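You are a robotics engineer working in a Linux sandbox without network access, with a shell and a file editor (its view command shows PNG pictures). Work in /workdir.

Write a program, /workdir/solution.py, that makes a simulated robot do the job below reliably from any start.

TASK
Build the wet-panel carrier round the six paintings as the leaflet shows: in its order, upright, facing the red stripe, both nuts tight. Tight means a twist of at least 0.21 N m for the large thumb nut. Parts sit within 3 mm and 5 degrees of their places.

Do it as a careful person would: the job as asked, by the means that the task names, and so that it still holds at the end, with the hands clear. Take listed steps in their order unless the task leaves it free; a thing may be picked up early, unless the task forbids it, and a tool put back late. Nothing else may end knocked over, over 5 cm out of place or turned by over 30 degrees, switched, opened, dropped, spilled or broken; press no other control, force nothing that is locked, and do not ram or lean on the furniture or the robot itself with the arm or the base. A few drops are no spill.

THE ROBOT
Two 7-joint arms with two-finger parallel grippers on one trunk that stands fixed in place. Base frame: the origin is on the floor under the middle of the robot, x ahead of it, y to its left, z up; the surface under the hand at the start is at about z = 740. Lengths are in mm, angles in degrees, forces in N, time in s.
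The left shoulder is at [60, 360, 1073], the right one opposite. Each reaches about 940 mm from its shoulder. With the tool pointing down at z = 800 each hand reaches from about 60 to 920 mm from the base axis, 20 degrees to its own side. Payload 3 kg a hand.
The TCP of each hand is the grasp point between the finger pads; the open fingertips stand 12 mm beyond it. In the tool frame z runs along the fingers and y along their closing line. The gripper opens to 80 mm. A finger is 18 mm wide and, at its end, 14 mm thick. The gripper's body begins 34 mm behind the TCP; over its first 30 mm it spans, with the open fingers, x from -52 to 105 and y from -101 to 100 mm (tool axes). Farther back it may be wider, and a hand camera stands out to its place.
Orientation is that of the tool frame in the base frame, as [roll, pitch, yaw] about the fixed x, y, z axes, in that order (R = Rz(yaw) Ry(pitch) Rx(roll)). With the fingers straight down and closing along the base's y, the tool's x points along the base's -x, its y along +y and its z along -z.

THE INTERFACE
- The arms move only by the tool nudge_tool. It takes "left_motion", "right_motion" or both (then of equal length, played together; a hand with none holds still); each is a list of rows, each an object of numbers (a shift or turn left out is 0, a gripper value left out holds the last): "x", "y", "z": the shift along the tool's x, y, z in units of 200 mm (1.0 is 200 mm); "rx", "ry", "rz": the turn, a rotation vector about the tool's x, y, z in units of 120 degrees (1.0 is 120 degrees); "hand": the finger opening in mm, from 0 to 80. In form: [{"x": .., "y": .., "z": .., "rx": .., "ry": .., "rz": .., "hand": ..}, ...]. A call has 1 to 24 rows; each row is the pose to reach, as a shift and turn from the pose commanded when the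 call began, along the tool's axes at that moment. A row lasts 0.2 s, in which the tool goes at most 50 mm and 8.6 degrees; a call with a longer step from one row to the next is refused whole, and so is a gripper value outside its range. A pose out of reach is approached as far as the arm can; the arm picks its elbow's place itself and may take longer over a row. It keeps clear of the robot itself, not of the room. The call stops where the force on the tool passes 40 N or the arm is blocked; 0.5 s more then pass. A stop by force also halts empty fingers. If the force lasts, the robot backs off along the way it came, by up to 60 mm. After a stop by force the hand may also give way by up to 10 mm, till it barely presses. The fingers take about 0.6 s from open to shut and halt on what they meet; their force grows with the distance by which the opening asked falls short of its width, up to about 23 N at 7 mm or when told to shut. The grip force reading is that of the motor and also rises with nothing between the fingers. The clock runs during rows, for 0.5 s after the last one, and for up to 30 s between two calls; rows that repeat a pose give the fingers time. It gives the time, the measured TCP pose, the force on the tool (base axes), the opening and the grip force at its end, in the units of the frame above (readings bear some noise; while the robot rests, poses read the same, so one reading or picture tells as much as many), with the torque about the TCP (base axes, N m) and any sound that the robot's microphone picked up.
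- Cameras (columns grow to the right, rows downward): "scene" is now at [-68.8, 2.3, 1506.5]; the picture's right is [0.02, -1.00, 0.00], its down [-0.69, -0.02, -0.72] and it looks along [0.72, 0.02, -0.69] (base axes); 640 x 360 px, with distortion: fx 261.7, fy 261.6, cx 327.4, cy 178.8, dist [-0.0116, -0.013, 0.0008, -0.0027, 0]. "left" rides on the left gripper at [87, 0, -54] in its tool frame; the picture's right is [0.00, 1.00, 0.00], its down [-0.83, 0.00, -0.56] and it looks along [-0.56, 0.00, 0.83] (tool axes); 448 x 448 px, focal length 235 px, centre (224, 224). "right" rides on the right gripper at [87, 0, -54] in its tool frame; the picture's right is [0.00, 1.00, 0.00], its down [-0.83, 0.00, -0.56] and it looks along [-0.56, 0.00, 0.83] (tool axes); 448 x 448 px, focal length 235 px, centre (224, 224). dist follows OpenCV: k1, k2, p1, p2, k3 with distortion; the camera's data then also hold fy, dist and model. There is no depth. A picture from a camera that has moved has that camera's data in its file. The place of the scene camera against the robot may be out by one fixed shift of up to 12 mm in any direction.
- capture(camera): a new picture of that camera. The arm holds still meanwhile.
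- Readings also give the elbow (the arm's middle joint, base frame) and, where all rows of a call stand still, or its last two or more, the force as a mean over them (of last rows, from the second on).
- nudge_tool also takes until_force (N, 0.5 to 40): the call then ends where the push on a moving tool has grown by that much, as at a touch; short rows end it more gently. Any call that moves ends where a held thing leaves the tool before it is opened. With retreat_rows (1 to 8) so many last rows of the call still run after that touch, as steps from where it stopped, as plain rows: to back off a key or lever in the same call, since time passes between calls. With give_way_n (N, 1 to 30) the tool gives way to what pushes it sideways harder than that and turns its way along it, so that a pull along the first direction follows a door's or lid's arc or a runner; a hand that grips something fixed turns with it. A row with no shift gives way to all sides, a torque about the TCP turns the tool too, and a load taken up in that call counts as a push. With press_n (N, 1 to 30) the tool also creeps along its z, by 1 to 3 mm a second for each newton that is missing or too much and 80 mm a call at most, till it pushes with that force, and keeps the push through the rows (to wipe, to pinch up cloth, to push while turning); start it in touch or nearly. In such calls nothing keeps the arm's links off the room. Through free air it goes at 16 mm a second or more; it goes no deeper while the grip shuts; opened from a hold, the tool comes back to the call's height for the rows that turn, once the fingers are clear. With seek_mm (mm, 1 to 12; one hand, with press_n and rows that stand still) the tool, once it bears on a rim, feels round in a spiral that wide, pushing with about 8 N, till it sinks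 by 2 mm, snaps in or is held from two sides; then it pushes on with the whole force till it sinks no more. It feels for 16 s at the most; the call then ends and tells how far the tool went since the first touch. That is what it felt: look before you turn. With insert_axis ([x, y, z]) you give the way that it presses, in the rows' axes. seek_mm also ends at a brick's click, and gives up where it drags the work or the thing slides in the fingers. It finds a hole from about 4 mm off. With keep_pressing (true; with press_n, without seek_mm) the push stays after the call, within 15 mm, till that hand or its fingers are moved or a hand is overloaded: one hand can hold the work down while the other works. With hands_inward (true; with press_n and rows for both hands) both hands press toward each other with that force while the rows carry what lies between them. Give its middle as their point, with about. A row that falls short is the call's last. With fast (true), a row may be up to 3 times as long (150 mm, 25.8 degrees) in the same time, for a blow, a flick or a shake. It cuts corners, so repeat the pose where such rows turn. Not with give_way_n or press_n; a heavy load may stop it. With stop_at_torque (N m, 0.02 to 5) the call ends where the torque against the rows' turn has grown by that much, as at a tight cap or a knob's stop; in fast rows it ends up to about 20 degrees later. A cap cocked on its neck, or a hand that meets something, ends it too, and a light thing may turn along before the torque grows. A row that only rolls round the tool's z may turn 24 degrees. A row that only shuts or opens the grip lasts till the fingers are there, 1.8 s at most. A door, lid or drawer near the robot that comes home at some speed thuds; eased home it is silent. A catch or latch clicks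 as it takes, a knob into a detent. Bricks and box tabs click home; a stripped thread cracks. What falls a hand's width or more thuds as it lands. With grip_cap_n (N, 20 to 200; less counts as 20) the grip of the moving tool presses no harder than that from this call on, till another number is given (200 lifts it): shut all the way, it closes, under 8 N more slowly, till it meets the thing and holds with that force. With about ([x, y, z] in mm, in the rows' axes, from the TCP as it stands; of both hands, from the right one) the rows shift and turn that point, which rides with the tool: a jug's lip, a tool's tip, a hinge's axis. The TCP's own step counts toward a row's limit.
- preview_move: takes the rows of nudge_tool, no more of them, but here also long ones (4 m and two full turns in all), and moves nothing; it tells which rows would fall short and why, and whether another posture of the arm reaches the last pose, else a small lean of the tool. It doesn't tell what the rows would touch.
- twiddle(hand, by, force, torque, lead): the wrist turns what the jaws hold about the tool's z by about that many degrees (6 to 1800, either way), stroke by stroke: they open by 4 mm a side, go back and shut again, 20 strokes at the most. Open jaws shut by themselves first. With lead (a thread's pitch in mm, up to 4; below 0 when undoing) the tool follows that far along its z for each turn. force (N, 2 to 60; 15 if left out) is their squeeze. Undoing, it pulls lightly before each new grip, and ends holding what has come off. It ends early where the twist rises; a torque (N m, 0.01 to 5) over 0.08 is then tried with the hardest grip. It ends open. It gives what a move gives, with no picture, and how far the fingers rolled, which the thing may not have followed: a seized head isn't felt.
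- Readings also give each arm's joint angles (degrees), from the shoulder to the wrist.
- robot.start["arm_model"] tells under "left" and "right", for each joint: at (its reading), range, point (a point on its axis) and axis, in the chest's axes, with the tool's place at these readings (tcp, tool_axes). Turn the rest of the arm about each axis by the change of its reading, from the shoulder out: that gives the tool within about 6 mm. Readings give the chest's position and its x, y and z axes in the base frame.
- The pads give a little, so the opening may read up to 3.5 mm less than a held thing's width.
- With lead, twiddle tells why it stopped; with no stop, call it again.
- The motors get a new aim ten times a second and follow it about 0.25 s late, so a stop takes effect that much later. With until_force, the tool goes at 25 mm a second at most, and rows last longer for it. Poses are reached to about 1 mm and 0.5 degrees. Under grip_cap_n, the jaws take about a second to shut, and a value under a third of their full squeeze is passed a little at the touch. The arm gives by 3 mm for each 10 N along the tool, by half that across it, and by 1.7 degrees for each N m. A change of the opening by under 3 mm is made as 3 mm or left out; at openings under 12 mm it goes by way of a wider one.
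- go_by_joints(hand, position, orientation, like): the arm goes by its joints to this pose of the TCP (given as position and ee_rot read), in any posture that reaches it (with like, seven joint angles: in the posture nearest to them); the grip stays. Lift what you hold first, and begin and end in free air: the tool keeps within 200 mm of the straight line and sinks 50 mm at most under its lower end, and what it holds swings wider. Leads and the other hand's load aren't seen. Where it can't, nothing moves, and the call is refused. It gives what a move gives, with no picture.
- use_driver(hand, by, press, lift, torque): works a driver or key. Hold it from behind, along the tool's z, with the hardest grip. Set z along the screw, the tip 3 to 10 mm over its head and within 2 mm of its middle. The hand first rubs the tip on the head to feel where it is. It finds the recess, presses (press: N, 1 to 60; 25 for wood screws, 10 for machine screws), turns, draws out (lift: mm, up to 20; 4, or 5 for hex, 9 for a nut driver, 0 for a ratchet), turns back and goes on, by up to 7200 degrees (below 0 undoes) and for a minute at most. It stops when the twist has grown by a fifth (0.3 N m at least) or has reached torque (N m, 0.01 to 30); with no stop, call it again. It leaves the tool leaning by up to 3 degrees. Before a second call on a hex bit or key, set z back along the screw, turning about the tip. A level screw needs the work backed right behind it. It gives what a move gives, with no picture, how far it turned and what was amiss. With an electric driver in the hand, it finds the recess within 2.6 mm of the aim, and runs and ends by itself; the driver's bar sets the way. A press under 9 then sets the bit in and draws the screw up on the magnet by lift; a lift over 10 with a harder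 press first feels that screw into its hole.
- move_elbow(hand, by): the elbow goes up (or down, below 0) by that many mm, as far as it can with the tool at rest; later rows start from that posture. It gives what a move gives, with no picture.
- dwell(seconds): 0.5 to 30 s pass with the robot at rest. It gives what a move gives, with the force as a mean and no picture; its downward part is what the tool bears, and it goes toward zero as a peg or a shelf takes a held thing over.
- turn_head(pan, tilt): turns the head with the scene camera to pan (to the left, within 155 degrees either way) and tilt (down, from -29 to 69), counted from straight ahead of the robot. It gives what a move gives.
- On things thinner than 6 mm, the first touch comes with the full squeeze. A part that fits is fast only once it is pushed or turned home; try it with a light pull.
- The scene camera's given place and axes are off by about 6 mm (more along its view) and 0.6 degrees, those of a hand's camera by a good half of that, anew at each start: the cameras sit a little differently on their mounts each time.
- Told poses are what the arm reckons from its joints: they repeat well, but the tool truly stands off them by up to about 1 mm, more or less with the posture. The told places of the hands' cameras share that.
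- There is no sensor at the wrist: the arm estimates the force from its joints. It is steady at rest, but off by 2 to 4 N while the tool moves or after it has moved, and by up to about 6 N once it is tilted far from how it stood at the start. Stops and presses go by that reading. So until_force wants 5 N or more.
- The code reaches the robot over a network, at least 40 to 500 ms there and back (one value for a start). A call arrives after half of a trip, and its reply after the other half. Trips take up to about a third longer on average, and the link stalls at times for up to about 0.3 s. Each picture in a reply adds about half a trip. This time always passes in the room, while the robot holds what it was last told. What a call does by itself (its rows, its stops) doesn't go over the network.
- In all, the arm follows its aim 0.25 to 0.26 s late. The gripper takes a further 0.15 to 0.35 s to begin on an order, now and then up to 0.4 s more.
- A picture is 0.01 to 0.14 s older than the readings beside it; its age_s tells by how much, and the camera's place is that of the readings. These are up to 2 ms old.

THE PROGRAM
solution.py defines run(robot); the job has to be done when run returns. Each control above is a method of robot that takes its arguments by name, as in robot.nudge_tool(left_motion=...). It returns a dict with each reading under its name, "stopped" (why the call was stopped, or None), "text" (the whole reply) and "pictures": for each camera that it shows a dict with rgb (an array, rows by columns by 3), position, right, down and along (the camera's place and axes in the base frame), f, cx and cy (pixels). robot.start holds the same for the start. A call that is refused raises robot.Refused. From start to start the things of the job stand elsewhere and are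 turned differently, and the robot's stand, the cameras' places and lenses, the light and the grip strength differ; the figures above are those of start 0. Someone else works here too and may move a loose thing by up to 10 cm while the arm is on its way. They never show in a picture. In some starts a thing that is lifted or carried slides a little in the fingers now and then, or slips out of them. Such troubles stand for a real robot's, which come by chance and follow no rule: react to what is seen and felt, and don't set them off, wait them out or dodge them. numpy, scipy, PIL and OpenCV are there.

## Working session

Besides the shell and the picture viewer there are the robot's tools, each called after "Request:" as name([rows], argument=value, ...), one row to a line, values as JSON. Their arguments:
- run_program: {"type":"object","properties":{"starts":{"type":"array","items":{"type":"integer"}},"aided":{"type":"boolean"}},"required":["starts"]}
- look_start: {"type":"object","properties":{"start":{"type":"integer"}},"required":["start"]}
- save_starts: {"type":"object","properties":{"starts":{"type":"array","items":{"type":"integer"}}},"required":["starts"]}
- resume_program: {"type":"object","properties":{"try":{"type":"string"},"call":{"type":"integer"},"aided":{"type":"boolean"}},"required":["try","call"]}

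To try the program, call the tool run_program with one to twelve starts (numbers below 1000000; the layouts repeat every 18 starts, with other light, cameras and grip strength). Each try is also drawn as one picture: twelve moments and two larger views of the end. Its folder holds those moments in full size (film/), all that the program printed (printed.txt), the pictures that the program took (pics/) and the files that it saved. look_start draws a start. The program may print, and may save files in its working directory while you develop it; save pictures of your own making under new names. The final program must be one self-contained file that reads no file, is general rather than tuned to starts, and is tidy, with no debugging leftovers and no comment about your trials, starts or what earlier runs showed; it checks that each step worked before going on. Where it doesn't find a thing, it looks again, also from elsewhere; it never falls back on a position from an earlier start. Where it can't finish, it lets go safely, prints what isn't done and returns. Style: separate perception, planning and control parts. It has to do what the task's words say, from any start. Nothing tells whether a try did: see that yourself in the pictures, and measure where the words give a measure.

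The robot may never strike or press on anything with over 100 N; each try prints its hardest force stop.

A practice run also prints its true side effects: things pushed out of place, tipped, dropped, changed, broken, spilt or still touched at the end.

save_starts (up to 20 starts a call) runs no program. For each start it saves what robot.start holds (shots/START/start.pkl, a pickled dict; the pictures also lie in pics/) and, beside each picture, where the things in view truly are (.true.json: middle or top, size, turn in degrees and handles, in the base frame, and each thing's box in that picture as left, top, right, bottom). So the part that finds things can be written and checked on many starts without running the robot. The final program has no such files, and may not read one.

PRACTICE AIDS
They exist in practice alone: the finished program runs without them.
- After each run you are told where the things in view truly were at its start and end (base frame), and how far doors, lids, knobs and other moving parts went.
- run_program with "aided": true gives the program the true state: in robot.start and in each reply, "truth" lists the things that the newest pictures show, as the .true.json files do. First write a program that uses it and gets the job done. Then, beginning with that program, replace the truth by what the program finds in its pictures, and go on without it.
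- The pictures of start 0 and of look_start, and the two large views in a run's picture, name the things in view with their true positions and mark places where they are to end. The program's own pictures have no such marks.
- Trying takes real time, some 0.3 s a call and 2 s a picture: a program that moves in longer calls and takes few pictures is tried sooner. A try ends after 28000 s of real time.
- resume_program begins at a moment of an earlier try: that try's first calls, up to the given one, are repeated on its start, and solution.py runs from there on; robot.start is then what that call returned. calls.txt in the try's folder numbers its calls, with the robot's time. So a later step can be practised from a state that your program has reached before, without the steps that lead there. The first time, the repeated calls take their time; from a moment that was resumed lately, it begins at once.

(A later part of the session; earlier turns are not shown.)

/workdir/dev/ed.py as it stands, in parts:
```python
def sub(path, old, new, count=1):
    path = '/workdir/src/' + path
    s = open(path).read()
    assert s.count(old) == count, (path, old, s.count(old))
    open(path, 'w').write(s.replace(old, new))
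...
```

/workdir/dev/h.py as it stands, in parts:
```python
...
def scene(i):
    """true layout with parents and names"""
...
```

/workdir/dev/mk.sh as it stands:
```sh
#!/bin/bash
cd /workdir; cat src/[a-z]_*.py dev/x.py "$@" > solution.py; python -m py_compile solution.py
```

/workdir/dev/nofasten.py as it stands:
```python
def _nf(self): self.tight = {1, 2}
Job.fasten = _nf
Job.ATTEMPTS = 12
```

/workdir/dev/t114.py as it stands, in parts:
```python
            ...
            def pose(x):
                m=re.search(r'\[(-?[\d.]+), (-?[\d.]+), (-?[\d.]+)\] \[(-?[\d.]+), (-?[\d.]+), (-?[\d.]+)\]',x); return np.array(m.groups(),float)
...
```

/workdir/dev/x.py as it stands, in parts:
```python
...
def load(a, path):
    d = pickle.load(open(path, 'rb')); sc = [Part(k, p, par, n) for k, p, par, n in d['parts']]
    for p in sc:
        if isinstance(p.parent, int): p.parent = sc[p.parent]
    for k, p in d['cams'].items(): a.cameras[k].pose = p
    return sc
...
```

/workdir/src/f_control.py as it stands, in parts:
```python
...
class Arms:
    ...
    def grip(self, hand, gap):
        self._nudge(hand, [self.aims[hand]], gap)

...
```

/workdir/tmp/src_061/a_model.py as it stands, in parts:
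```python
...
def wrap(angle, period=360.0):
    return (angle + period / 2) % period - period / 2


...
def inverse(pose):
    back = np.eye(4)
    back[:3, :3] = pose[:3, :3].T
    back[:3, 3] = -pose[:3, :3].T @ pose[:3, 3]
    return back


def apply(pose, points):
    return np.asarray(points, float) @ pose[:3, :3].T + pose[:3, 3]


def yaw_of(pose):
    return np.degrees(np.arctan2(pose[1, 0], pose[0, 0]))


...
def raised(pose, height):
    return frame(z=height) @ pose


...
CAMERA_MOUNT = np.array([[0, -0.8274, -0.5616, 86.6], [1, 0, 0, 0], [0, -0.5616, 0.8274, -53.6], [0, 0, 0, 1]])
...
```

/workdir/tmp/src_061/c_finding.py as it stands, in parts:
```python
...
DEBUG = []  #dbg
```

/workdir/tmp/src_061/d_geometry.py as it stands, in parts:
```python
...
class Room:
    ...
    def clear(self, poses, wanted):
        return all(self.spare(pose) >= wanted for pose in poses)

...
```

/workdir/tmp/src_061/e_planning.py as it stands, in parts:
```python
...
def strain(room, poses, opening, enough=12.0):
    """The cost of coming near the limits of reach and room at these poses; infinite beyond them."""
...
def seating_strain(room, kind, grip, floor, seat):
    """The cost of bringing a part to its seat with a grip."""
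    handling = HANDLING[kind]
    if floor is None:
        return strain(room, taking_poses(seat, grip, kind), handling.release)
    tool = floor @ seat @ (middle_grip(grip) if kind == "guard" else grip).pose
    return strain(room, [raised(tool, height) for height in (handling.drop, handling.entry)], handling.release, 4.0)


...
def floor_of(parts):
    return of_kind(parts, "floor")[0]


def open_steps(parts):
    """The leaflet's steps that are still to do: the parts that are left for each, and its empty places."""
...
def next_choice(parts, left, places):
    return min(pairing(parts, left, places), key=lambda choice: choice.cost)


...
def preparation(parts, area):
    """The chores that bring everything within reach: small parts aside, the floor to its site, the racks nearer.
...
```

```bash
cd /workdir; sed -n 286,398p src/e_planning.py; cat dev/t29.py
```

```text
    return sorted(sites, key=lambda entry: entry[0])


def later_cost(built, part):
    """The cost of taking a small part to the place that falls to it, once the parts that come before it are in theirs."""
    there = list(built)
    for left, places in open_steps(built):
        if part in left:
            return next(choice.cost for choice in pairing(there, left, places) if choice.part is part)
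        for thing, seats in zip(left, places):
            there[there.index(thing)] = Part(thing.kind, seats[0], floor_of(built))


def free_spot(now, built, index, area, keep_out):
    """A pose on the table to which a small part can be put now, and from where it can be taken later."""
    part, twin = now[index], built[index]
    others = Solids.of_parts([thing for thing in now if thing is not part])
    grid = itertools.product(np.arange(area[0][0], area[1][0], 14), np.arange(area[0][1], area[1][1], 25))
    spots = [frame(x, y, TABLE, yaw) for x, y in grid for yaw in ([0] if part.kind == "nut" else (90, 60, 120, 0))]
    best, tried = (np.inf, None), []
    for spot in sorted(spots, key=lambda spot: np.linalg.norm(spot[:3, 3] - part.pose[:3, 3])):
        solids = Solids([(spot, part.shape.hull)])
        gap = min(solids.gap_to(keep_out), solids.gap_to(others)) if lies_in(area, part, spot) else 0
        if gap < 16:
            continue
        twin.pose = spot
        cost = later_cost(built, twin) + max(30 - gap, 0) / 10
        if cost < best[0]:
            cost += choose(now, part, [spot, spot @ frame(yaw=180)]).cost - first_cost(now, part)
        best = min(best, (cost, spot), key=lambda answer: answer[0])
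        tried.append(cost)
        if best[0] < 1.2 + len(tried) / 25:
            break
    twin.pose = part.pose
    return best[1]


def first_cost(parts, part):
    """The cost of taking a part from where it is."""
    return choose(parts, part, [part.world()]).cost


def clearing(parts, area, goals, sweep):
    """What it costs to build with the floor and the racks at their goals, and the small parts to put aside first."""
    now, swept = copy.deepcopy(parts), Solids(sweep)
    in_way = [part for part in loose(now) if Solids.of_parts([part]).gap_to(swept) < 10]
    for absent in (in_way, loose(now)):
        built = copy.deepcopy(now)
        for part, goal in goals:
            built[parts.index(part)].pose = goal
        cost, boxes = rehearse([twin for part, twin in zip(now, built) if part not in absent])
        if cost < np.inf:
            break
    else:
        return np.inf, []
    hands, chores = Solids(boxes), []
    keep_out = Solids(sweep + boxes + footprints(built, floor_of(built), [floor_of(built).pose]))
    for _ in range(6):
        costs = {index: later_cost(built, built[index]) for index, part in enumerate(now) if part in loose(now)}
        troubled = [index for index in costs if costs[index] > 6 or now[index] in in_way
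                    or Solids.of_parts([now[index]]).gap_to(hands) < 2]
        if not troubled:
            return cost + sum(costs.values()) + 3 * len(chores), chores
        movable = (index for index in troubled if first_cost(now, now[index]) < np.inf)
        index, spot = next(((index, spot) for index in movable for spot in [free_spot(now, built, index, area, keep_out)]
                            if spot is not None), (None, None))
        if spot is None:
            break
        now[index].pose = built[index].pose = spot
        in_way = [part for part in in_way if part is not now[index]]
        chores.append(Chore(parts[index], spot))
    return np.inf, []


def feasible(parts):
    """Whether all the open steps can be done with things as they stand."""
    built = copy.deepcopy(parts)
    return rehearse(built)[0] < np.inf and all(later_cost(built, part) < np.inf for part in loose(built))


def preparation(parts, area):
    """The chores that bring everything within reach: small parts aside, the floor to its site, the racks nearer.

    None if no way is found.
    """
    floor = floor_of(parts)
    pulls = [Chore(rack, goal) for rack in of_kind(parts, "rack") for goal in [rack_goal(parts, rack)] if goal is not None]
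    rack_sweep = [box for rack, goal in pulls for box in footprints(parts, rack, [rack.pose, goal])]
    fixed = Solids(rack_sweep + [(part.world(), part.shape.hull) for part in parts
                                 if not part.rides_on(floor) and part.kind not in SMALL])
    best, rehearsed = (np.inf, None), 0
    for rough, site in likely_sites(parts, area, fixed):
        if rough > best[0] or rehearsed >= (8 if best[1] else 40):
            break
        found = floor_way(parts, site, fixed)
        if found is None:
            continue
        count, poses = found
        drags = [Chore(floor, site)] * (count > 0) + pulls
        cost, chores = clearing(parts, area, drags, rack_sweep + footprints(parts, floor, poses))
        DEBUG.append(("site", rough, site, count, cost, len(chores)))  #dbg
        best = min(best, (cost + 1.5 * count, chores + drags if cost < np.inf else None), key=lambda answer: answer[0])
        rehearsed += 1
    return best[1]


# =====================================================================================
# Planning: setting up a slab that has fallen
# =====================================================================================

Pinch = namedtuple("Pinch", "cost upright stance pose")
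Carry = namedtuple("Carry", "hand grip width spot")
Push = namedtuple("Push", "hand gap poses")
from h import *
import time
for i in map(int,sys.argv[1:]):
    sc=scene(i); area=pickle.load(open(f'../tmp/area{i}.pkl','rb')); t=time.time(); DEBUG.clear()
    ch=preparation(sc,area); fl=floor_of(sc); t1=time.time()-t
    msg=[]; extra=[]
    if ch is not None:
        for c in ch: c.part.pose=c.goal
        while True:
            left,places=next(open_steps(sc),([],[]))
            if not left: break
            c=next_choice(sc,left,places)
            if c.hand is None: msg.append('FAIL '+c.part.name); break
            if c.part.kind=='guard':
                t=time.time(); sp=perch(sc,area,c)
                msg.append('%s g%.1f '%(c.hand[0],c.grip.cost)+('None' if sp is None else '%d/%d'%(np.linalg.norm((sp-c.part.world())[:2,3]),wrap(yaw_of(sp)-yaw_of(c.part.world())))+' t%.1f'%(time.time()-t)))
                if sp is not None: extra.append((sp,c.part.shape.hull,(255,0,255)))
            c.part.parent,c.part.pose=fl,c.seat
            if len(extra)==2 and c.part.kind=='guard': Image.fromarray(plan_view(sc,extra,title=str(i))).save(f'../tmp/p{i}.png')
    print(i,'t%.0f'%t1,None if ch is None else [c.part.name for c in ch],msg,flush=True)
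```

```bash
cd /workdir/dev; cat > t115.py <<'E'
from h import *
import time
for i in map(int,sys.argv[1:]):
    sc=scene(i); area=pickle.load(open(f'../tmp/area{i}.pkl','rb')); t=time.time(); DEBUG.clear()
    ch=preparation(sc,area); fl=floor_of(sc); t1=time.time()-t; msg=[]
    for c in ch: c.part.pose=c.goal
    while True:
        left,places=next(open_steps(sc),([],[]))
        if not left: break
        c=next_choice(sc,left,places)
        if c.hand is None: msg.append('FAIL '+c.part.name); break
        if c.part.kind=='nut':
            T=c.seat@c.grip.pose; msg.append('%s c%.1f g%d a%d'%(c.hand[0],c.cost,c.grip.cost,abs(wrap(yaw_of(T)-(0 if T[0,3]<0 else 180)))))
        c.part.parent,c.part.pose=fl,c.seat
    print(i,'t%.0f'%t1,''.join(c.part.name[0] for c in ch),np.round([*fl.pose[:2,3],yaw_of(fl.pose)]).astype(int),msg,flush=True)
E
nproc; run() { seq 0 17 | OMP_NUM_THREADS=1 xargs -P 4 -n 1 python t115.py | sort -n > $1; }; run ../tmp/a.txt
python - <<'E'
from ed import *
sub('e_planning.py','''    """The cost of bringing a part to its seat with a grip."""
''','''    """The cost of bringing a part to its seat with a grip. A nut's rod shows poorly from over the handle."""
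''')
sub('e_planning.py','''    return strain(room, [raised(tool, height) for height in (handling.drop, handling.entry)], handling.release, 4.0)
''','''    blind = max(120 - np.linalg.norm(apply(inverse(floor) @ tool, CAMERA_MOUNT[:3, 3])[:2]), 0) / 55 * (kind == "nut")
    return blind + strain(room, [raised(tool, height) for height in (handling.drop, handling.entry)], handling.release, 4.0)
''')
E
run ../tmp/b.txt; paste -d'|' ../tmp/a.txt ../tmp/b.txt
```

```text
2
0 t34 bfr [666  61 152] ['r c0.3 g0 a0', 'l c0.4 g0 a180']|0 t36 bfr [666  61 152] ['r c0.3 g0 a135', 'l c0.4 g0 a180']
1 t179 n [658  95  97] ['r c1.7 g0 a0', 'l c2.4 g2 a135']|1 t208 n [658  95  97] ['r c1.7 g0 a135', 'l c2.4 g2 a135']
2 t18 bf [ 663   73 -100] ['r c0.3 g0 a45', 'l c0.4 g0 a15']|2 t19 bf [ 663   73 -100] ['r c0.3 g0 a135', 'l c0.4 g0 a150']
3 t15 h [631  11   9] ['r c0.3 g0 a15', 'r c0.3 g0 a0']|3 t16 h [631  11   9] ['r c0.3 g0 a165', 'r c0.3 g0 a135']
4 t78 bnf [ 641  146 -142] ['l c0.3 g0 a135', 'r c4.5 g4 a45']|4 t85 bnf [ 641  146 -142] ['l c0.3 g0 a135', 'r c4.5 g4 a180']
5 t6 fr [ 689   58 -177] ['l c0.3 g0 a14', 'l c2.9 g2 a30']|5 t7 fr [ 689   58 -177] ['l c0.7 g0 a165', 'l c2.6 g2 a165']
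6 t12 fr [642   4  -8] ['r c0.3 g0 a180', 'r c0.4 g0 a0']|6 t13 fr [642   4  -8] ['r c0.3 g0 a180', 'r c0.4 g0 a135']
7 t40 hbfr [ 657   29 -173] ['r c0.3 g0 a0', 'l c0.4 g0 a150']|7 t45 hbfr [ 657   29 -173] ['r c0.3 g0 a135', 'l c0.4 g0 a150']
8 t15 bfr [ 678   53 -175] ['l c0.3 g0 a30', 'r c0.3 g0 a165']|8 t16 bfr [ 678   53 -175] ['l c0.3 g0 a150', 'r c0.3 g0 a165']
9 t38  [662  31 -91] ['r c0.3 g0 a135', 'r c0.4 g0 a0']|9 t43  [662  31 -91] ['r c0.3 g0 a135', 'r c0.4 g0 a135']
10 t140 bf [ 642  144 -123] ['l c0.3 g0 a165', 'l c2.3 g2 a135']|10 t160 bf [ 642  144 -123] ['l c0.3 g0 a165', 'l c2.3 g2 a135']
11 t18 bf [ 609  150 -117] ['l c0.3 g0 a180', 'r c0.3 g0 a150']|11 t20 bf [ 609  150 -117] ['l c0.3 g0 a180', 'r c0.3 g0 a150']
12 t83 bnfr [642  88 175] ['l c0.3 g0 a180', 'r c0.4 g0 a15']|12 t97 bnfr [642  88 175] ['l c0.3 g0 a180', 'r c0.4 g0 a150']
13 t9 h [695  55 101] ['l c0.3 g0 a135', 'l c0.3 g0 a30']|13 t11 h [695  55 101] ['l c0.3 g0 a135', 'l c0.3 g0 a165']
14 t9 f [655  73  17] ['r c0.3 g0 a180', 'l c0.4 g0 a0']|14 t11 f [655  73  17] ['r c0.3 g0 a180', 'l c0.4 g0 a135']
15 t11 f [619 162  37] ['r c0.3 g0 a180', 'l c0.3 g0 a0']|15 t13 f [619 162  37] ['r c0.3 g0 a180', 'l c0.3 g0 a135']
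16 t40  [634  46  61] ['r c0.3 g0 a180', 'l c0.4 g0 a0']|16 t49  [634  46  61] ['r c0.3 g0 a180', 'l c0.4 g0 a135']
17 t6 f [ 691   55 -143] ['l c0.3 g0 a180', 'r c0.3 g0 a0']|17 t9 f [ 691   55 -143] ['l c0.3 g0 a180', 'r c0.3 g0 a135']
```

```bash
cd /workdir; dev/mk.sh dev/y.py dev/nofasten.py
```

```text
(no output)
```

Request:
run_program(starts=[187,188,189,190,191,192,193,194,195,196,197,198], aided=true)

```text
start 187: the program ran to its end; ended at 994 s after 648 calls; force stops 0; side effects: none; picture: runs/063_start187/film.png
truly, at the start (base frame, mm): carrier floor middle [737.0, 54.0, 816.0], turned -173.0 degrees; grooved end wall middle [713.0, 529.0, 805.0], turned -89.0 degrees; plywood guard middle [730.0, 319.0, 763.0], turned -59.0 degrees; grooved end wall middle [661.0, -354.0, 805.0], turned 111.0 degrees; plywood guard middle [681.0, -185.0, 763.0], turned -90.0 degrees; landscape painting middle [781.0, -184.0, 795.0], turned -90.0 degrees; landscape painting middle [764.0, 339.0, 795.0], turned -59.0 degrees; landscape painting middle [841.0, -184.0, 795.0], turned -90.0 degrees; landscape painting middle [867.0, 401.0, 795.0], turned -59.0 degrees; landscape painting middle [721.0, -184.0, 795.0], turned -90.0 degrees; landscape painting middle [816.0, 370.0, 795.0], turned -59.0 degrees; clamping bar middle [560.0, 100.0, 746.0], turned -90.0 degrees; carrying handle middle [497.0, 198.0, 767.0], turned 95.0 degrees; large thumb nut middle [577.0, -146.0, 747.0], turned 17.0 degrees; large thumb nut middle [492.0, -283.0, 747.0], turned -7.0 degrees; mortised block middle [661.0, -354.0, 748.0], turned -69.0 degrees
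truly, at the end (base frame, mm): carrier floor middle [657.0, 29.0, 816.0], turned -174.0 degrees; grooved end wall middle [734.0, 38.0, 804.0], turned -174.0 degrees; plywood guard middle [663.0, -33.0, 773.0], turned -174.0 degrees; grooved end wall middle [579.0, 21.0, 804.0], turned 6.0 degrees; plywood guard middle [649.0, 92.0, 773.0], turned -174.0 degrees; landscape painting middle [661.0, -15.0, 805.0], turned -174.0 degrees; landscape painting middle [659.0, 3.0, 805.0], turned -174.0 degrees; landscape painting middle [656.0, 38.0, 805.0], turned -173.0 degrees; landscape painting middle [653.0, 56.0, 805.0], turned -174.0 degrees; landscape painting middle [651.0, 75.0, 805.0], turned -174.0 degrees; clamping bar middle [656.0, 30.0, 865.0], turned 6.0 degrees; carrying handle middle [656.0, 30.0, 898.0], turned -174.0 degrees; large thumb nut middle [757.0, 40.0, 890.0], turned -157.0 degrees; large thumb nut middle [556.0, 18.0, 890.0], turned -47.0 degrees
The carrier is built and both nuts are tight.

start 188: the program ran to its end; ended at 379 s after 214 calls; force stops 0; side effects: none; picture: runs/063_start188/film.png
truly, at the start (base frame, mm): carrier floor middle [798.0, 53.0, 816.0], turned -175.0 degrees; grooved end wall middle [734.0, 507.0, 805.0], turned -107.0 degrees; plywood guard middle [684.0, 339.0, 763.0], turned -94.0 degrees; grooved end wall middle [706.0, -345.0, 805.0], turned 65.0 degrees; plywood guard middle [729.0, -156.0, 763.0], turned -88.0 degrees; landscape painting middle [829.0, -152.0, 795.0], turned -88.0 degrees; landscape painting middle [724.0, 336.0, 795.0], turned -94.0 degrees; landscape painting middle [889.0, -150.0, 795.0], turned -88.0 degrees; landscape painting middle [844.0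, 327.0, 795.0], turned -94.0 degrees; landscape painting middle [769.0, -154.0, 795.0], turned -88.0 degrees; landscape painting middle [784.0, 332.0, 795.0], turned -94.0 degrees; clamping bar middle [563.0, 143.0, 746.0], turned -106.0 degrees; carrying handle middle [583.0, 481.0, 767.0], turned 88.0 degrees; large thumb nut middle [469.0, 74.0, 747.0], turned -99.0 degrees; large thumb nut middle [511.0, -41.0, 747.0], turned -62.0 degrees; slotted drying block middle [764.0, 333.0, 750.0], turned -94.0 degrees
truly, at the end (base frame, mm): carrier floor middle [798.0, 53.0, 816.0], turned -175.0 degrees; grooved end wall middle [734.0, 507.0, 805.0], turned -107.0 degrees; plywood guard middle [684.0, 339.0, 763.0], turned -94.0 degrees; grooved end wall middle [706.0, -345.0, 805.0], turned 65.0 degrees; plywood guard middle [729.0, -156.0, 763.0], turned -88.0 degrees; landscape painting middle [829.0, -152.0, 795.0], turned -88.0 degrees; landscape painting middle [724.0, 336.0, 795.0], turned -94.0 degrees; landscape painting middle [889.0, -150.0, 795.0], turned -88.0 degrees; landscape painting middle [844.0, 327.0, 795.0], turned -94.0 degrees; landscape painting middle [769.0, -154.0, 795.0], turned -88.0 degrees; landscape painting middle [784.0, 332.0, 795.0], turned -94.0 degrees; clamping bar middle [563.0, 143.0, 746.0], turned -106.0 degrees; carrying handle middle [583.0, 481.0, 767.0], turned 88.0 degrees; large thumb nut middle [469.0, 74.0, 747.0], turned -99.0 degrees; large thumb nut middle [511.0, -41.0, 747.0], turned -62.0 degrees
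Trouble: can't make out the colours
Trouble: can't make out the colours
Not done: all steps

start 189: the program ran to its end; ended at 947 s after 553 calls; force stops 0; side effects: none; picture: runs/063_start189/film.png
truly, at the start (base frame, mm): carrier floor middle [662.0, 31.0, 816.0], turned -91.0 degrees; grooved end wall middle [565.0, 448.0, 805.0], turned -97.0 degrees; plywood guard middle [529.0, 310.0, 763.0], turned -102.0 degrees; grooved end wall middle [575.0, -429.0, 805.0], turned 72.0 degrees; plywood guard middle [564.0, -289.0, 763.0], turned -77.0 degrees; landscape painting middle [661.0, -267.0, 795.0], turned -77.0 degrees; landscape painting middle [568.0, 302.0, 795.0], turned -102.0 degrees; landscape painting middle [720.0, -253.0, 795.0], turned -77.0 degrees; landscape painting middle [685.0, 276.0, 795.0], turned -102.0 degrees; landscape painting middle [603.0, -280.0, 795.0], turned -77.0 degrees; landscape painting middle [627.0, 289.0, 795.0], turned -102.0 degrees; clamping bar middle [492.0, -45.0, 746.0], turned 111.0 degrees; carrying handle middle [453.0, 239.0, 767.0], turned -88.0 degrees; large thumb nut middle [478.0, -205.0, 747.0], turned 178.0 degrees; large thumb nut middle [776.0, -386.0, 747.0], turned -111.0 degrees; slotted drying block middle [642.0, -271.0, 750.0], turned -77.0 degrees
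truly, at the end (base frame, mm): carrier floor middle [662.0, 31.0, 816.0], turned -91.0 degrees; grooved end wall middle [664.0, 109.0, 804.0], turned -91.0 degrees; plywood guard middle [599.0, 32.0, 773.0], turned -92.0 degrees; grooved end wall middle [660.0, -46.0, 804.0], turned 89.0 degrees; landscape painting middle [707.0, 30.0, 805.0], turned -91.0 degrees; landscape painting middle [689.0, 31.0, 805.0], turned -91.0 degrees; landscape painting middle [653.0, 32.0, 805.0], turned -91.0 degrees; landscape painting middle [635.0, 33.0, 805.0], turned -91.0 degrees; landscape painting middle [617.0, 32.0, 805.0], turned -92.0 degrees; clamping bar middle [662.0, 32.0, 865.0], turned -92.0 degrees; carrying handle middle [662.0, 32.0, 898.0], turned 89.0 degrees; large thumb nut middle [665.0, 132.0, 890.0], turned 132.0 degrees; large thumb nut middle [660.0, -70.0, 890.0], turned -64.0 degrees
The carrier is built and both nuts are tight.

start 190: the program ran to its end; ended at 1190 s after 736 calls; force stops 0; side effects: none; picture: runs/063_start190/film.png
truly, at the start (base frame, mm): carrier floor middle [782.0, 219.0, 816.0], turned -83.0 degrees; grooved end wall middle [719.0, 607.0, 805.0], turned -92.0 degrees; plywood guard middle [647.0, 478.0, 763.0], turned -88.0 degrees; grooved end wall middle [882.0, -231.0, 805.0], turned 78.0 degrees; plywood guard middle [627.0, -95.0, 763.0], turned -79.0 degrees; landscape painting middle [725.0, -75.0, 795.0], turned -79.0 degrees; landscape painting middle [687.0, 480.0, 795.0], turned -88.0 degrees; landscape painting middle [784.0, -63.0, 795.0], turned -79.0 degrees; landscape painting middle [807.0, 484.0, 795.0], turned -88.0 degrees; landscape painting middle [666.0, -87.0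, 795.0], turned -79.0 degrees; landscape painting middle [747.0, 482.0, 795.0], turned -88.0 degrees; clamping bar middle [609.0, 197.0, 746.0], turned -92.0 degrees; carrying handle middle [572.0, 450.0, 767.0], turned -103.0 degrees; large thumb nut middle [535.0, 273.0, 747.0], turned 49.0 degrees; large thumb nut middle [538.0, 207.0, 747.0], turned -26.0 degrees; slotted drying block middle [705.0, -79.0, 750.0], turned -79.0 degrees
truly, at the end (base frame, mm): carrier floor middle [642.0, 144.0, 816.0], turned -123.0 degrees; grooved end wall middle [685.0, 209.0, 804.0], turned -123.0 degrees; plywood guard middle [695.0, 110.0, 773.0], turned -123.0 degrees; grooved end wall middle [599.0, 79.0, 804.0], turned 57.0 degrees; plywood guard middle [590.0, 180.0, 773.0], turned -123.0 degrees; landscape painting middle [681.0, 120.0, 805.0], turned -123.0 degrees; landscape painting middle [665.0, 130.0, 805.0], turned -123.0 degrees; landscape painting middle [650.0, 140.0, 805.0], turned -123.0 degrees; landscape painting middle [636.0, 150.0, 805.0], turned -123.0 degrees; landscape painting middle [620.0, 159.0, 805.0], turned -123.0 degrees; landscape painting middle [605.0, 169.0, 805.0], turned -123.0 degrees; clamping bar middle [643.0, 144.0, 865.0], turned 57.0 degrees; carrying handle middle [642.0, 144.0, 898.0], turned 57.0 degrees; large thumb nut middle [586.0, 60.0, 890.0], turned 107.0 degrees; large thumb nut middle [698.0, 229.0, 890.0], turned -149.0 degrees
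Trouble: the fingers met something at the bar
The carrier is built and both nuts are tight.

start 191: the program ran to its end; ended at 980 s after 609 calls; force stops 0; side effects: none; picture: runs/063_start191/film.png
truly, at the start (base frame, mm): carrier floor middle [709.0, 200.0, 816.0], turned -117.0 degrees; grooved end wall middle [747.0, 634.0, 805.0], turned -86.0 degrees; plywood guard middle [552.0, 476.0, 763.0], turned -86.0 degrees; grooved end wall middle [672.0, -232.0, 805.0], turned 78.0 degrees; plywood guard middle [665.0, -66.0, 763.0], turned -105.0 degrees; landscape painting middle [761.0, -92.0, 795.0], turned -105.0 degrees; landscape painting middle [592.0, 479.0, 795.0], turned -86.0 degrees; landscape painting middle [819.0, -108.0, 795.0], turned -105.0 degrees; landscape painting middle [712.0, 488.0, 795.0], turned -86.0 degrees; landscape painting middle [703.0, -77.0, 795.0], turned -105.0 degrees; landscape painting middle [652.0, 483.0, 795.0], turned -86.0 degrees; clamping bar middle [527.0, 147.0, 746.0], turned -97.0 degrees; carrying handle middle [435.0, 486.0, 767.0], turned -99.0 degrees; large thumb nut middle [451.0, -9.0, 747.0], turned -138.0 degrees; large thumb nut middle [454.0, 165.0, 747.0], turned -14.0 degrees; mortised block middle [672.0, -232.0, 748.0], turned -102.0 degrees
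truly, at the end (base frame, mm): carrier floor middle [611.0, 149.0, 816.0], turned -116.0 degrees; grooved end wall middle [645.0, 220.0, 804.0], turned -116.0 degrees; plywood guard middle [554.0, 177.0, 773.0], turned -116.0 degrees; grooved end wall middle [577.0, 79.0, 804.0], turned 64.0 degrees; plywood guard middle [668.0, 122.0, 773.0], turned -115.0 degrees; landscape painting middle [651.0, 131.0, 805.0], turned -116.0 degrees; landscape painting middle [636.0, 138.0, 805.0], turned -116.0 degrees; landscape painting middle [619.0, 145.0, 805.0], turned -116.0 degrees; landscape painting middle [603.0, 154.0, 805.0], turned -115.0 degrees; landscape painting middle [586.0, 161.0, 805.0], turned -116.0 degrees; landscape painting middle [571.0, 169.0, 805.0], turned -116.0 degrees; clamping bar middle [612.0, 149.0, 865.0], turned 64.0 degrees; carrying handle middle [610.0, 149.0, 898.0], turned 64.0 degrees; large thumb nut middle [568.0, 58.0, 890.0], turned -118.0 degrees; large thumb nut middle [655.0, 240.0, 890.0], turned -129.0 degrees
The carrier is built and both nuts are tight.

start 192: the program ran to its end; ended at 2203 s after 1345 calls; force stops 0; side effects: none; picture: runs/063_start192/film.png
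truly, at the start (base frame, mm): carrier floor middle [762.0, 163.0, 816.0], turned 175.0 degrees; grooved end wall middle [717.0, 547.0, 805.0], turned -102.0 degrees; plywood guard middle [625.0, 393.0, 763.0], turned -90.0 degrees; grooved end wall middle [701.0, -353.0, 805.0], turned 94.0 degrees; plywood guard middle [700.0, -119.0, 763.0], turned -96.0 degrees; landscape painting middle [799.0, -131.0, 795.0], turned -96.0 degrees; landscape painting middle [665.0, 393.0, 795.0], turned -90.0 degrees; landscape painting middle [859.0, -137.0, 795.0], turned -96.0 degrees; landscape painting middle [785.0, 393.0, 795.0], turned -90.0 degrees; landscape painting middle [740.0, -124.0, 795.0], turned -96.0 degrees; landscape painting middle [725.0, 393.0, 795.0], turned -90.0 degrees; clamping bar middle [564.0, 64.0, 746.0], turned 94.0 degrees; carrying handle middle [513.0, 368.0, 767.0], turned -96.0 degrees; large thumb nut middle [810.0, -283.0, 747.0], turned -125.0 degrees; large thumb nut middle [635.0, -33.0, 747.0], turned 6.0 degrees; slotted drying block middle [779.0, -128.0, 750.0], turned -96.0 degrees
truly, at the end (base frame, mm): carrier floor middle [637.0, 112.0, 816.0], turned -176.0 degrees; grooved end wall middle [721.0, 118.0, 805.0], turned -176.0 degrees; plywood guard middle [630.0, 175.0, 789.0], turned -176.0 degrees; grooved end wall middle [554.0, 106.0, 805.0], turned 4.0 degrees; plywood guard middle [638.0, 48.0, 784.0], turned -176.0 degrees; landscape painting middle [769.0, -126.0, 795.0], turned -102.0 degrees; landscape painting middle [665.0, 393.0, 795.0], turned -90.0 degrees; landscape painting middle [827.0, -139.0, 795.0], turned -102.0 degrees; landscape painting middle [785.0, 393.0, 795.0], turned -90.0 degrees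; landscape painting middle [710.0, -114.0, 795.0], turned -102.0 degrees; landscape painting middle [725.0, 393.0, 795.0], turned -90.0 degrees; clamping bar middle [494.0, -110.0, 746.0], turned 90.0 degrees; carrying handle middle [513.0, 368.0, 767.0], turned -96.0 degrees; large thumb nut middle [810.0, -283.0, 747.0], turned -125.0 degrees; large thumb nut middle [607.0, -34.0, 747.0], turned 6.0 degrees
Trouble: the guard sticks in its grooves
Trouble: the purple painting sticks in its grooves
Trouble: the purple painting doesn't go in
Trouble: the purple painting sticks in its grooves
Trouble: the purple painting doesn't go in
Trouble: the purple painting sticks in its grooves
Trouble: the purple painting doesn't go in
Trouble: the purple painting sticks in its grooves
Trouble: the purple painting doesn't go in
Trouble: the purple painting sticks in its grooves
Trouble: the purple painting doesn't go in
Trouble: the purple painting sticks in its grooves
Trouble: the purple painting doesn't go in
Not done: purple painting, blue painting, green painting, yellow painting, orange painting, red painting, bar, handle, nut, tightening the nuts

start 193: the program ran to its end; ended at 866 s after 586 calls; force stops 0; side effects: none; picture: runs/063_start193/film.png
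truly, at the start (base frame, mm): carrier floor middle [695.0, 55.0, 816.0], turned 101.0 degrees; grooved end wall middle [568.0, 471.0, 805.0], turned -82.0 degrees; plywood guard middle [565.0, 273.0, 763.0], turned -68.0 degrees; grooved end wall middle [575.0, -396.0, 805.0], turned 73.0 degrees; plywood guard middle [513.0, -172.0, 763.0], turned -100.0 degrees; landscape painting middle [611.0, -189.0, 795.0], turned -100.0 degrees; landscape painting middle [602.0, 289.0, 795.0], turned -68.0 degrees; landscape painting middle [671.0, -199.0, 795.0], turned -100.0 degrees; landscape painting middle [713.0, 334.0, 795.0], turned -68.0 degrees; landscape painting middle [552.0, -178.0, 795.0], turned -100.0 degrees; landscape painting middle [658.0, 311.0, 795.0], turned -68.0 degrees; clamping bar middle [430.0, -267.0, 746.0], turned 89.0 degrees; carrying handle middle [429.0, 349.0, 767.0], turned -99.0 degrees; large thumb nut middle [379.0, 103.0, 747.0], turned 23.0 degrees; large thumb nut middle [447.0, 26.0, 747.0], turned 95.0 degrees; slotted drying block middle [592.0, -185.0, 750.0], turned -100.0 degrees
truly, at the end (base frame, mm): carrier floor middle [695.0, 55.0, 816.0], turned 101.0 degrees; grooved end wall middle [709.0, -22.0, 804.0], turned 101.0 degrees; plywood guard middle [756.0, 67.0, 773.0], turned -79.0 degrees; grooved end wall middle [680.0, 131.0, 804.0], turned -79.0 degrees; plywood guard middle [633.0, 43.0, 773.0], turned 101.0 degrees; landscape painting middle [650.0, 46.0, 805.0], turned 101.0 degrees; landscape painting middle [668.0, 50.0, 805.0], turned 101.0 degrees; landscape painting middle [685.0, 53.0, 805.0], turned 101.0 degrees; landscape painting middle [703.0, 56.0, 805.0], turned 101.0 degrees; landscape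 painting middle [721.0, 59.0, 805.0], turned 101.0 degrees; landscape painting middle [739.0, 62.0, 805.0], turned 101.0 degrees; clamping bar middle [694.0, 55.0, 865.0], turned 101.0 degrees; carrying handle middle [695.0, 55.0, 898.0], turned -79.0 degrees; large thumb nut middle [714.0, -44.0, 890.0], turned 168.0 degrees; large thumb nut middle [675.0, 154.0, 890.0], turned -29.0 degrees
The carrier is built and both nuts are tight.

start 194: the program ran to its end; ended at 1031 s after 580 calls; force stops 1, the hardest at 40 N; side effects: none; picture: runs/063_start194/film.png
truly, at the start (base frame, mm): carrier floor middle [635.0, 73.0, 816.0], turned 17.0 degrees; grooved end wall middle [658.0, 480.0, 805.0], turned -117.0 degrees; plywood guard middle [551.0, 292.0, 763.0], turned -86.0 degrees; grooved end wall middle [698.0, -296.0, 805.0], turned 77.0 degrees; plywood guard middle [645.0, -169.0, 763.0], turned -83.0 degrees; landscape painting middle [744.0, -157.0, 795.0], turned -83.0 degrees; landscape painting middle [591.0, 295.0, 795.0], turned -86.0 degrees; landscape painting middle [803.0, -149.0, 795.0], turned -83.0 degrees; landscape painting middle [711.0, 304.0, 795.0], turned -86.0 degrees; landscape painting middle [684.0, -164.0, 795.0], turned -83.0 degrees; landscape painting middle [651.0, 299.0, 795.0], turned -86.0 degrees; clamping bar middle [443.0, 107.0, 746.0], turned -97.0 degrees; carrying handle middle [431.0, 361.0, 767.0], turned -57.0 degrees; large thumb nut middle [657.0, -420.0, 747.0], turned -39.0 degrees; large thumb nut middle [474.0, -209.0, 747.0], turned 61.0 degrees; mortised block middle [698.0, -296.0, 748.0], turned -103.0 degrees
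truly, at the end (base frame, mm): carrier floor middle [654.0, 70.0, 816.0], turned 17.0 degrees; grooved end wall middle [729.0, 93.0, 804.0], turned -163.0 degrees; grooved end wall middle [579.0, 48.0, 804.0], turned 17.0 degrees; plywood guard middle [673.0, 10.0, 773.0], turned 17.0 degrees; landscape painting middle [640.0, 113.0, 805.0], turned 17.0 degrees; landscape painting middle [646.0, 96.0, 805.0], turned 17.0 degrees; landscape painting middle [656.0, 61.0, 805.0], turned 17.0 degrees; landscape painting middle [662.0, 44.0, 805.0], turned 17.0 degrees; landscape painting middle [666.0, 27.0, 805.0], turned 17.0 degrees; clamping bar middle [653.0, 70.0, 865.0], turned -163.0 degrees; carrying handle middle [653.0, 70.0, 898.0], turned -163.0 degrees; large thumb nut middle [557.0, 41.0, 890.0], turned -24.0 degrees; large thumb nut middle [751.0, 99.0, 890.0], turned -147.0 degrees
Trouble: the left hand was stopped on its way
The carrier is built and both nuts are tight.

start 195: the program ran to its end; ended at 1063 s after 577 calls; force stops 0; side effects: none; picture: runs/063_start195/film.png
truly, at the start (base frame, mm): carrier floor middle [639.0, 237.0, 816.0], turned 12.0 degrees; grooved end wall middle [708.0, 619.0, 805.0], turned -85.0 degrees; plywood guard middle [574.0, 455.0, 763.0], turned -88.0 degrees; grooved end wall middle [671.0, -220.0, 805.0], turned 96.0 degrees; plywood guard middle [559.0, -96.0, 763.0], turned -91.0 degrees; landscape painting middle [659.0, -97.0, 795.0], turned -91.0 degrees; landscape painting middle [614.0, 457.0, 795.0], turned -88.0 degrees; landscape painting middle [719.0, -97.0, 795.0], turned -91.0 degrees; landscape painting middle [734.0, 460.0, 795.0], turned -88.0 degrees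; landscape painting middle [599.0, -96.0, 795.0], turned -91.0 degrees; landscape painting middle [674.0, 458.0, 795.0], turned -88.0 degrees; clamping bar middle [435.0, 245.0, 746.0], turned 80.0 degrees; carrying handle middle [461.0, 542.0, 767.0], turned 111.0 degrees; large thumb nut middle [475.0, -88.0, 747.0], turned -112.0 degrees; large thumb nut middle [495.0, -242.0, 747.0], turned -27.0 degrees; slotted drying block middle [654.0, 458.0, 750.0], turned -88.0 degrees
truly, at the end (base frame, mm): carrier floor middle [621.0, 160.0, 816.0], turned 36.0 degrees; grooved end wall middle [683.0, 207.0, 804.0], turned -144.0 degrees; plywood guard middle [583.0, 210.0, 773.0], turned 36.0 degrees; grooved end wall middle [558.0, 114.0, 804.0], turned 36.0 degrees; plywood guard middle [658.0, 109.0, 773.0], turned -143.0 degrees; landscape painting middle [594.0, 197.0, 805.0], turned 36.0 degrees; landscape painting middle [604.0, 182.0, 805.0], turned 37.0 degrees; landscape painting middle [625.0, 152.0, 805.0], turned 37.0 degrees; landscape painting middle [637.0, 139.0, 805.0], turned 37.0 degrees; landscape painting middle [648.0, 124.0, 805.0], turned 37.0 degrees; clamping bar middle [620.0, 160.0, 865.0], turned 37.0 degrees; carrying handle middle [621.0, 160.0, 898.0], turned 37.0 degrees; large thumb nut middle [702.0, 220.0, 890.0], turned 65.0 degrees; large thumb nut middle [539.0, 100.0, 890.0], turned 10.0 degrees
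The carrier is built and both nuts are tight.

start 196: the program ran to its end; ended at 1322 s after 888 calls; force stops 0; side effects: none; picture: runs/063_start196/film.png
truly, at the start (base frame, mm): carrier floor middle [634.0, 46.0, 816.0], turned 61.0 degrees; grooved end wall middle [661.0, 486.0, 805.0], turned -111.0 degrees; plywood guard middle [443.0, 289.0, 763.0], turned -81.0 degrees; grooved end wall middle [573.0, -381.0, 805.0], turned 102.0 degrees; plywood guard middle [483.0, -195.0, 763.0], turned -91.0 degrees; landscape painting middle [583.0, -197.0, 795.0], turned -91.0 degrees; landscape painting middle [482.0, 295.0, 795.0], turned -81.0 degrees; landscape painting middle [643.0, -198.0, 795.0], turned -91.0 degrees; landscape painting middle [601.0, 315.0, 795.0], turned -81.0 degrees; landscape painting middle [523.0, -195.0, 795.0], turned -91.0 degrees; landscape painting middle [541.0, 305.0, 795.0], turned -81.0 degrees; clamping bar middle [384.0, -154.0, 746.0], turned -73.0 degrees; carrying handle middle [359.0, 224.0, 767.0], turned 75.0 degrees; large thumb nut middle [422.0, -309.0, 747.0], turned -121.0 degrees; large thumb nut middle [537.0, -314.0, 747.0], turned 87.0 degrees; slotted drying block middle [563.0, -196.0, 750.0], turned -91.0 degrees
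truly, at the end (base frame, mm): carrier floor middle [634.0, 46.0, 816.0], turned 61.0 degrees; grooved end wall middle [595.0, -22.0, 804.0], turned 61.0 degrees; grooved end wall middle [672.0, 114.0, 804.0], turned -119.0 degrees; plywood guard middle [579.0, 76.0, 773.0], turned 61.0 degrees; landscape painting middle [594.0, 68.0, 805.0], turned 60.0 degrees; landscape painting middle [610.0, 59.0, 805.0], turned 60.0 degrees; landscape painting middle [626.0, 50.0, 805.0], turned 60.0 degrees; landscape painting middle [673.0, 24.0, 805.0], turned 60.0 degrees; clamping bar middle [635.0, 45.0, 865.0], turned -119.0 degrees; carrying handle middle [634.0, 45.0, 898.0], turned 60.0 degrees; large thumb nut middle [524.0, -218.0, 767.0], turned 165.0 degrees; large thumb nut middle [584.0, -42.0, 890.0], turned 57.0 degrees
Trouble: the left hand was stopped on its way
Trouble: the nut isn't where it was
Trouble: the nut isn't where it was
Trouble: can't make out the nut
Trouble: the nut isn't where it was
Trouble: the nut isn't where it was
Not done: nut, tightening the nuts

start 197: the program ran to its end; ended at 956 s after 625 calls; force stops 0; side effects: none; picture: runs/063_start197/film.png
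truly, at the start (base frame, mm): carrier floor middle [711.0, 80.0, 816.0], turned -143.0 degrees; grooved end wall middle [751.0, 508.0, 805.0], turned -112.0 degrees; plywood guard middle [605.0, 380.0, 763.0], turned -106.0 degrees; grooved end wall middle [615.0, -327.0, 805.0], turned 86.0 degrees; plywood guard middle [615.0, -180.0, 763.0], turned -91.0 degrees; landscape painting middle [715.0, -182.0, 795.0], turned -91.0 degrees; landscape painting middle [644.0, 369.0, 795.0], turned -106.0 degrees; landscape painting middle [775.0, -183.0, 795.0], turned -91.0 degrees; landscape painting middle [759.0, 335.0, 795.0], turned -106.0 degrees; landscape painting middle [655.0, -181.0, 795.0], turned -91.0 degrees; landscape painting middle [701.0, 352.0, 795.0], turned -106.0 degrees; clamping bar middle [501.0, 82.0, 746.0], turned -83.0 degrees; carrying handle middle [496.0, 377.0, 767.0], turned -111.0 degrees; large thumb nut middle [422.0, 180.0, 747.0], turned -18.0 degrees; large thumb nut middle [514.0, -84.0, 747.0], turned 77.0 degrees; slotted drying block middle [682.0, 358.0, 750.0], turned -106.0 degrees
truly, at the end (base frame, mm): carrier floor middle [690.0, 57.0, 816.0], turned -142.0 degrees; grooved end wall middle [751.0, 104.0, 804.0], turned -142.0 degrees; grooved end wall middle [628.0, 9.0, 804.0], turned 38.0 degrees; plywood guard middle [651.0, 106.0, 773.0], turned -142.0 degrees; landscape painting middle [718.0, 22.0, 805.0], turned -142.0 degrees; landscape painting middle [707.0, 35.0, 805.0], turned -142.0 degrees; landscape painting middle [685.0, 65.0, 805.0], turned -142.0 degrees; landscape painting middle [674.0, 78.0, 805.0], turned -142.0 degrees; landscape painting middle [662.0, 91.0, 805.0], turned -142.0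 degrees; clamping bar middle [690.0, 57.0, 865.0], turned 38.0 degrees; carrying handle middle [690.0, 57.0, 898.0], turned 38.0 degrees; large thumb nut middle [770.0, 118.0, 890.0], turned -159.0 degrees; large thumb nut middle [610.0, -5.0, 890.0], turned 69.0 degrees
Trouble: the right hand was stopped on its way
The carrier is built and both nuts are tight.

start 198: the program ran to its end; ended at 984 s after 659 calls; force stops 0; side effects: none; picture: runs/063_start198/film.png
truly, at the start (base frame, mm): carrier floor middle [806.0, 86.0, 816.0], turned 127.0 degrees; grooved end wall middle [729.0, 466.0, 805.0], turned -104.0 degrees; plywood guard middle [673.0, 336.0, 763.0], turned -91.0 degrees; grooved end wall middle [711.0, -326.0, 805.0], turned 100.0 degrees; plywood guard middle [729.0, -160.0, 763.0], turned -104.0 degrees; landscape painting middle [826.0, -184.0, 795.0], turned -104.0 degrees; landscape painting middle [713.0, 335.0, 795.0], turned -91.0 degrees; landscape painting middle [884.0, -199.0, 795.0], turned -104.0 degrees; landscape painting middle [833.0, 334.0, 795.0], turned -91.0 degrees; landscape painting middle [767.0, -170.0, 795.0], turned -104.0 degrees; landscape painting middle [773.0, 335.0, 795.0], turned -91.0 degrees; clamping bar middle [611.0, 39.0, 746.0], turned 90.0 degrees; carrying handle middle [596.0, 371.0, 767.0], turned 81.0 degrees; large thumb nut middle [584.0, -196.0, 747.0], turned 55.0 degrees; large thumb nut middle [599.0, -294.0, 747.0], turned -66.0 degrees; mortised block middle [711.0, -326.0, 748.0], turned -80.0 degrees
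truly, at the end (base frame, mm): carrier floor middle [666.0, 61.0, 816.0], turned 153.0 degrees; grooved end wall middle [596.0, 95.0, 804.0], turned -27.0 degrees; grooved end wall middle [736.0, 26.0, 804.0], turned 153.0 degrees; plywood guard middle [638.0, 4.0, 773.0], turned 153.0 degrees; landscape painting middle [645.0, 20.0, 805.0], turned 153.0 degrees; landscape painting middle [654.0, 36.0, 805.0], turned 154.0 degrees; landscape painting middle [663.0, 52.0, 805.0], turned 153.0 degrees; landscape painting middle [686.0, 101.0, 805.0], turned 153.0 degrees; clamping bar middle [666.0, 61.0, 865.0], turned 153.0 degrees; carrying handle middle [666.0, 61.0, 898.0], turned 154.0 degrees; large thumb nut middle [756.0, 15.0, 890.0], turned -159.0 degrees; large thumb nut middle [576.0, 106.0, 890.0], turned -138.0 degrees
The carrier is built and both nuts are tight.
```

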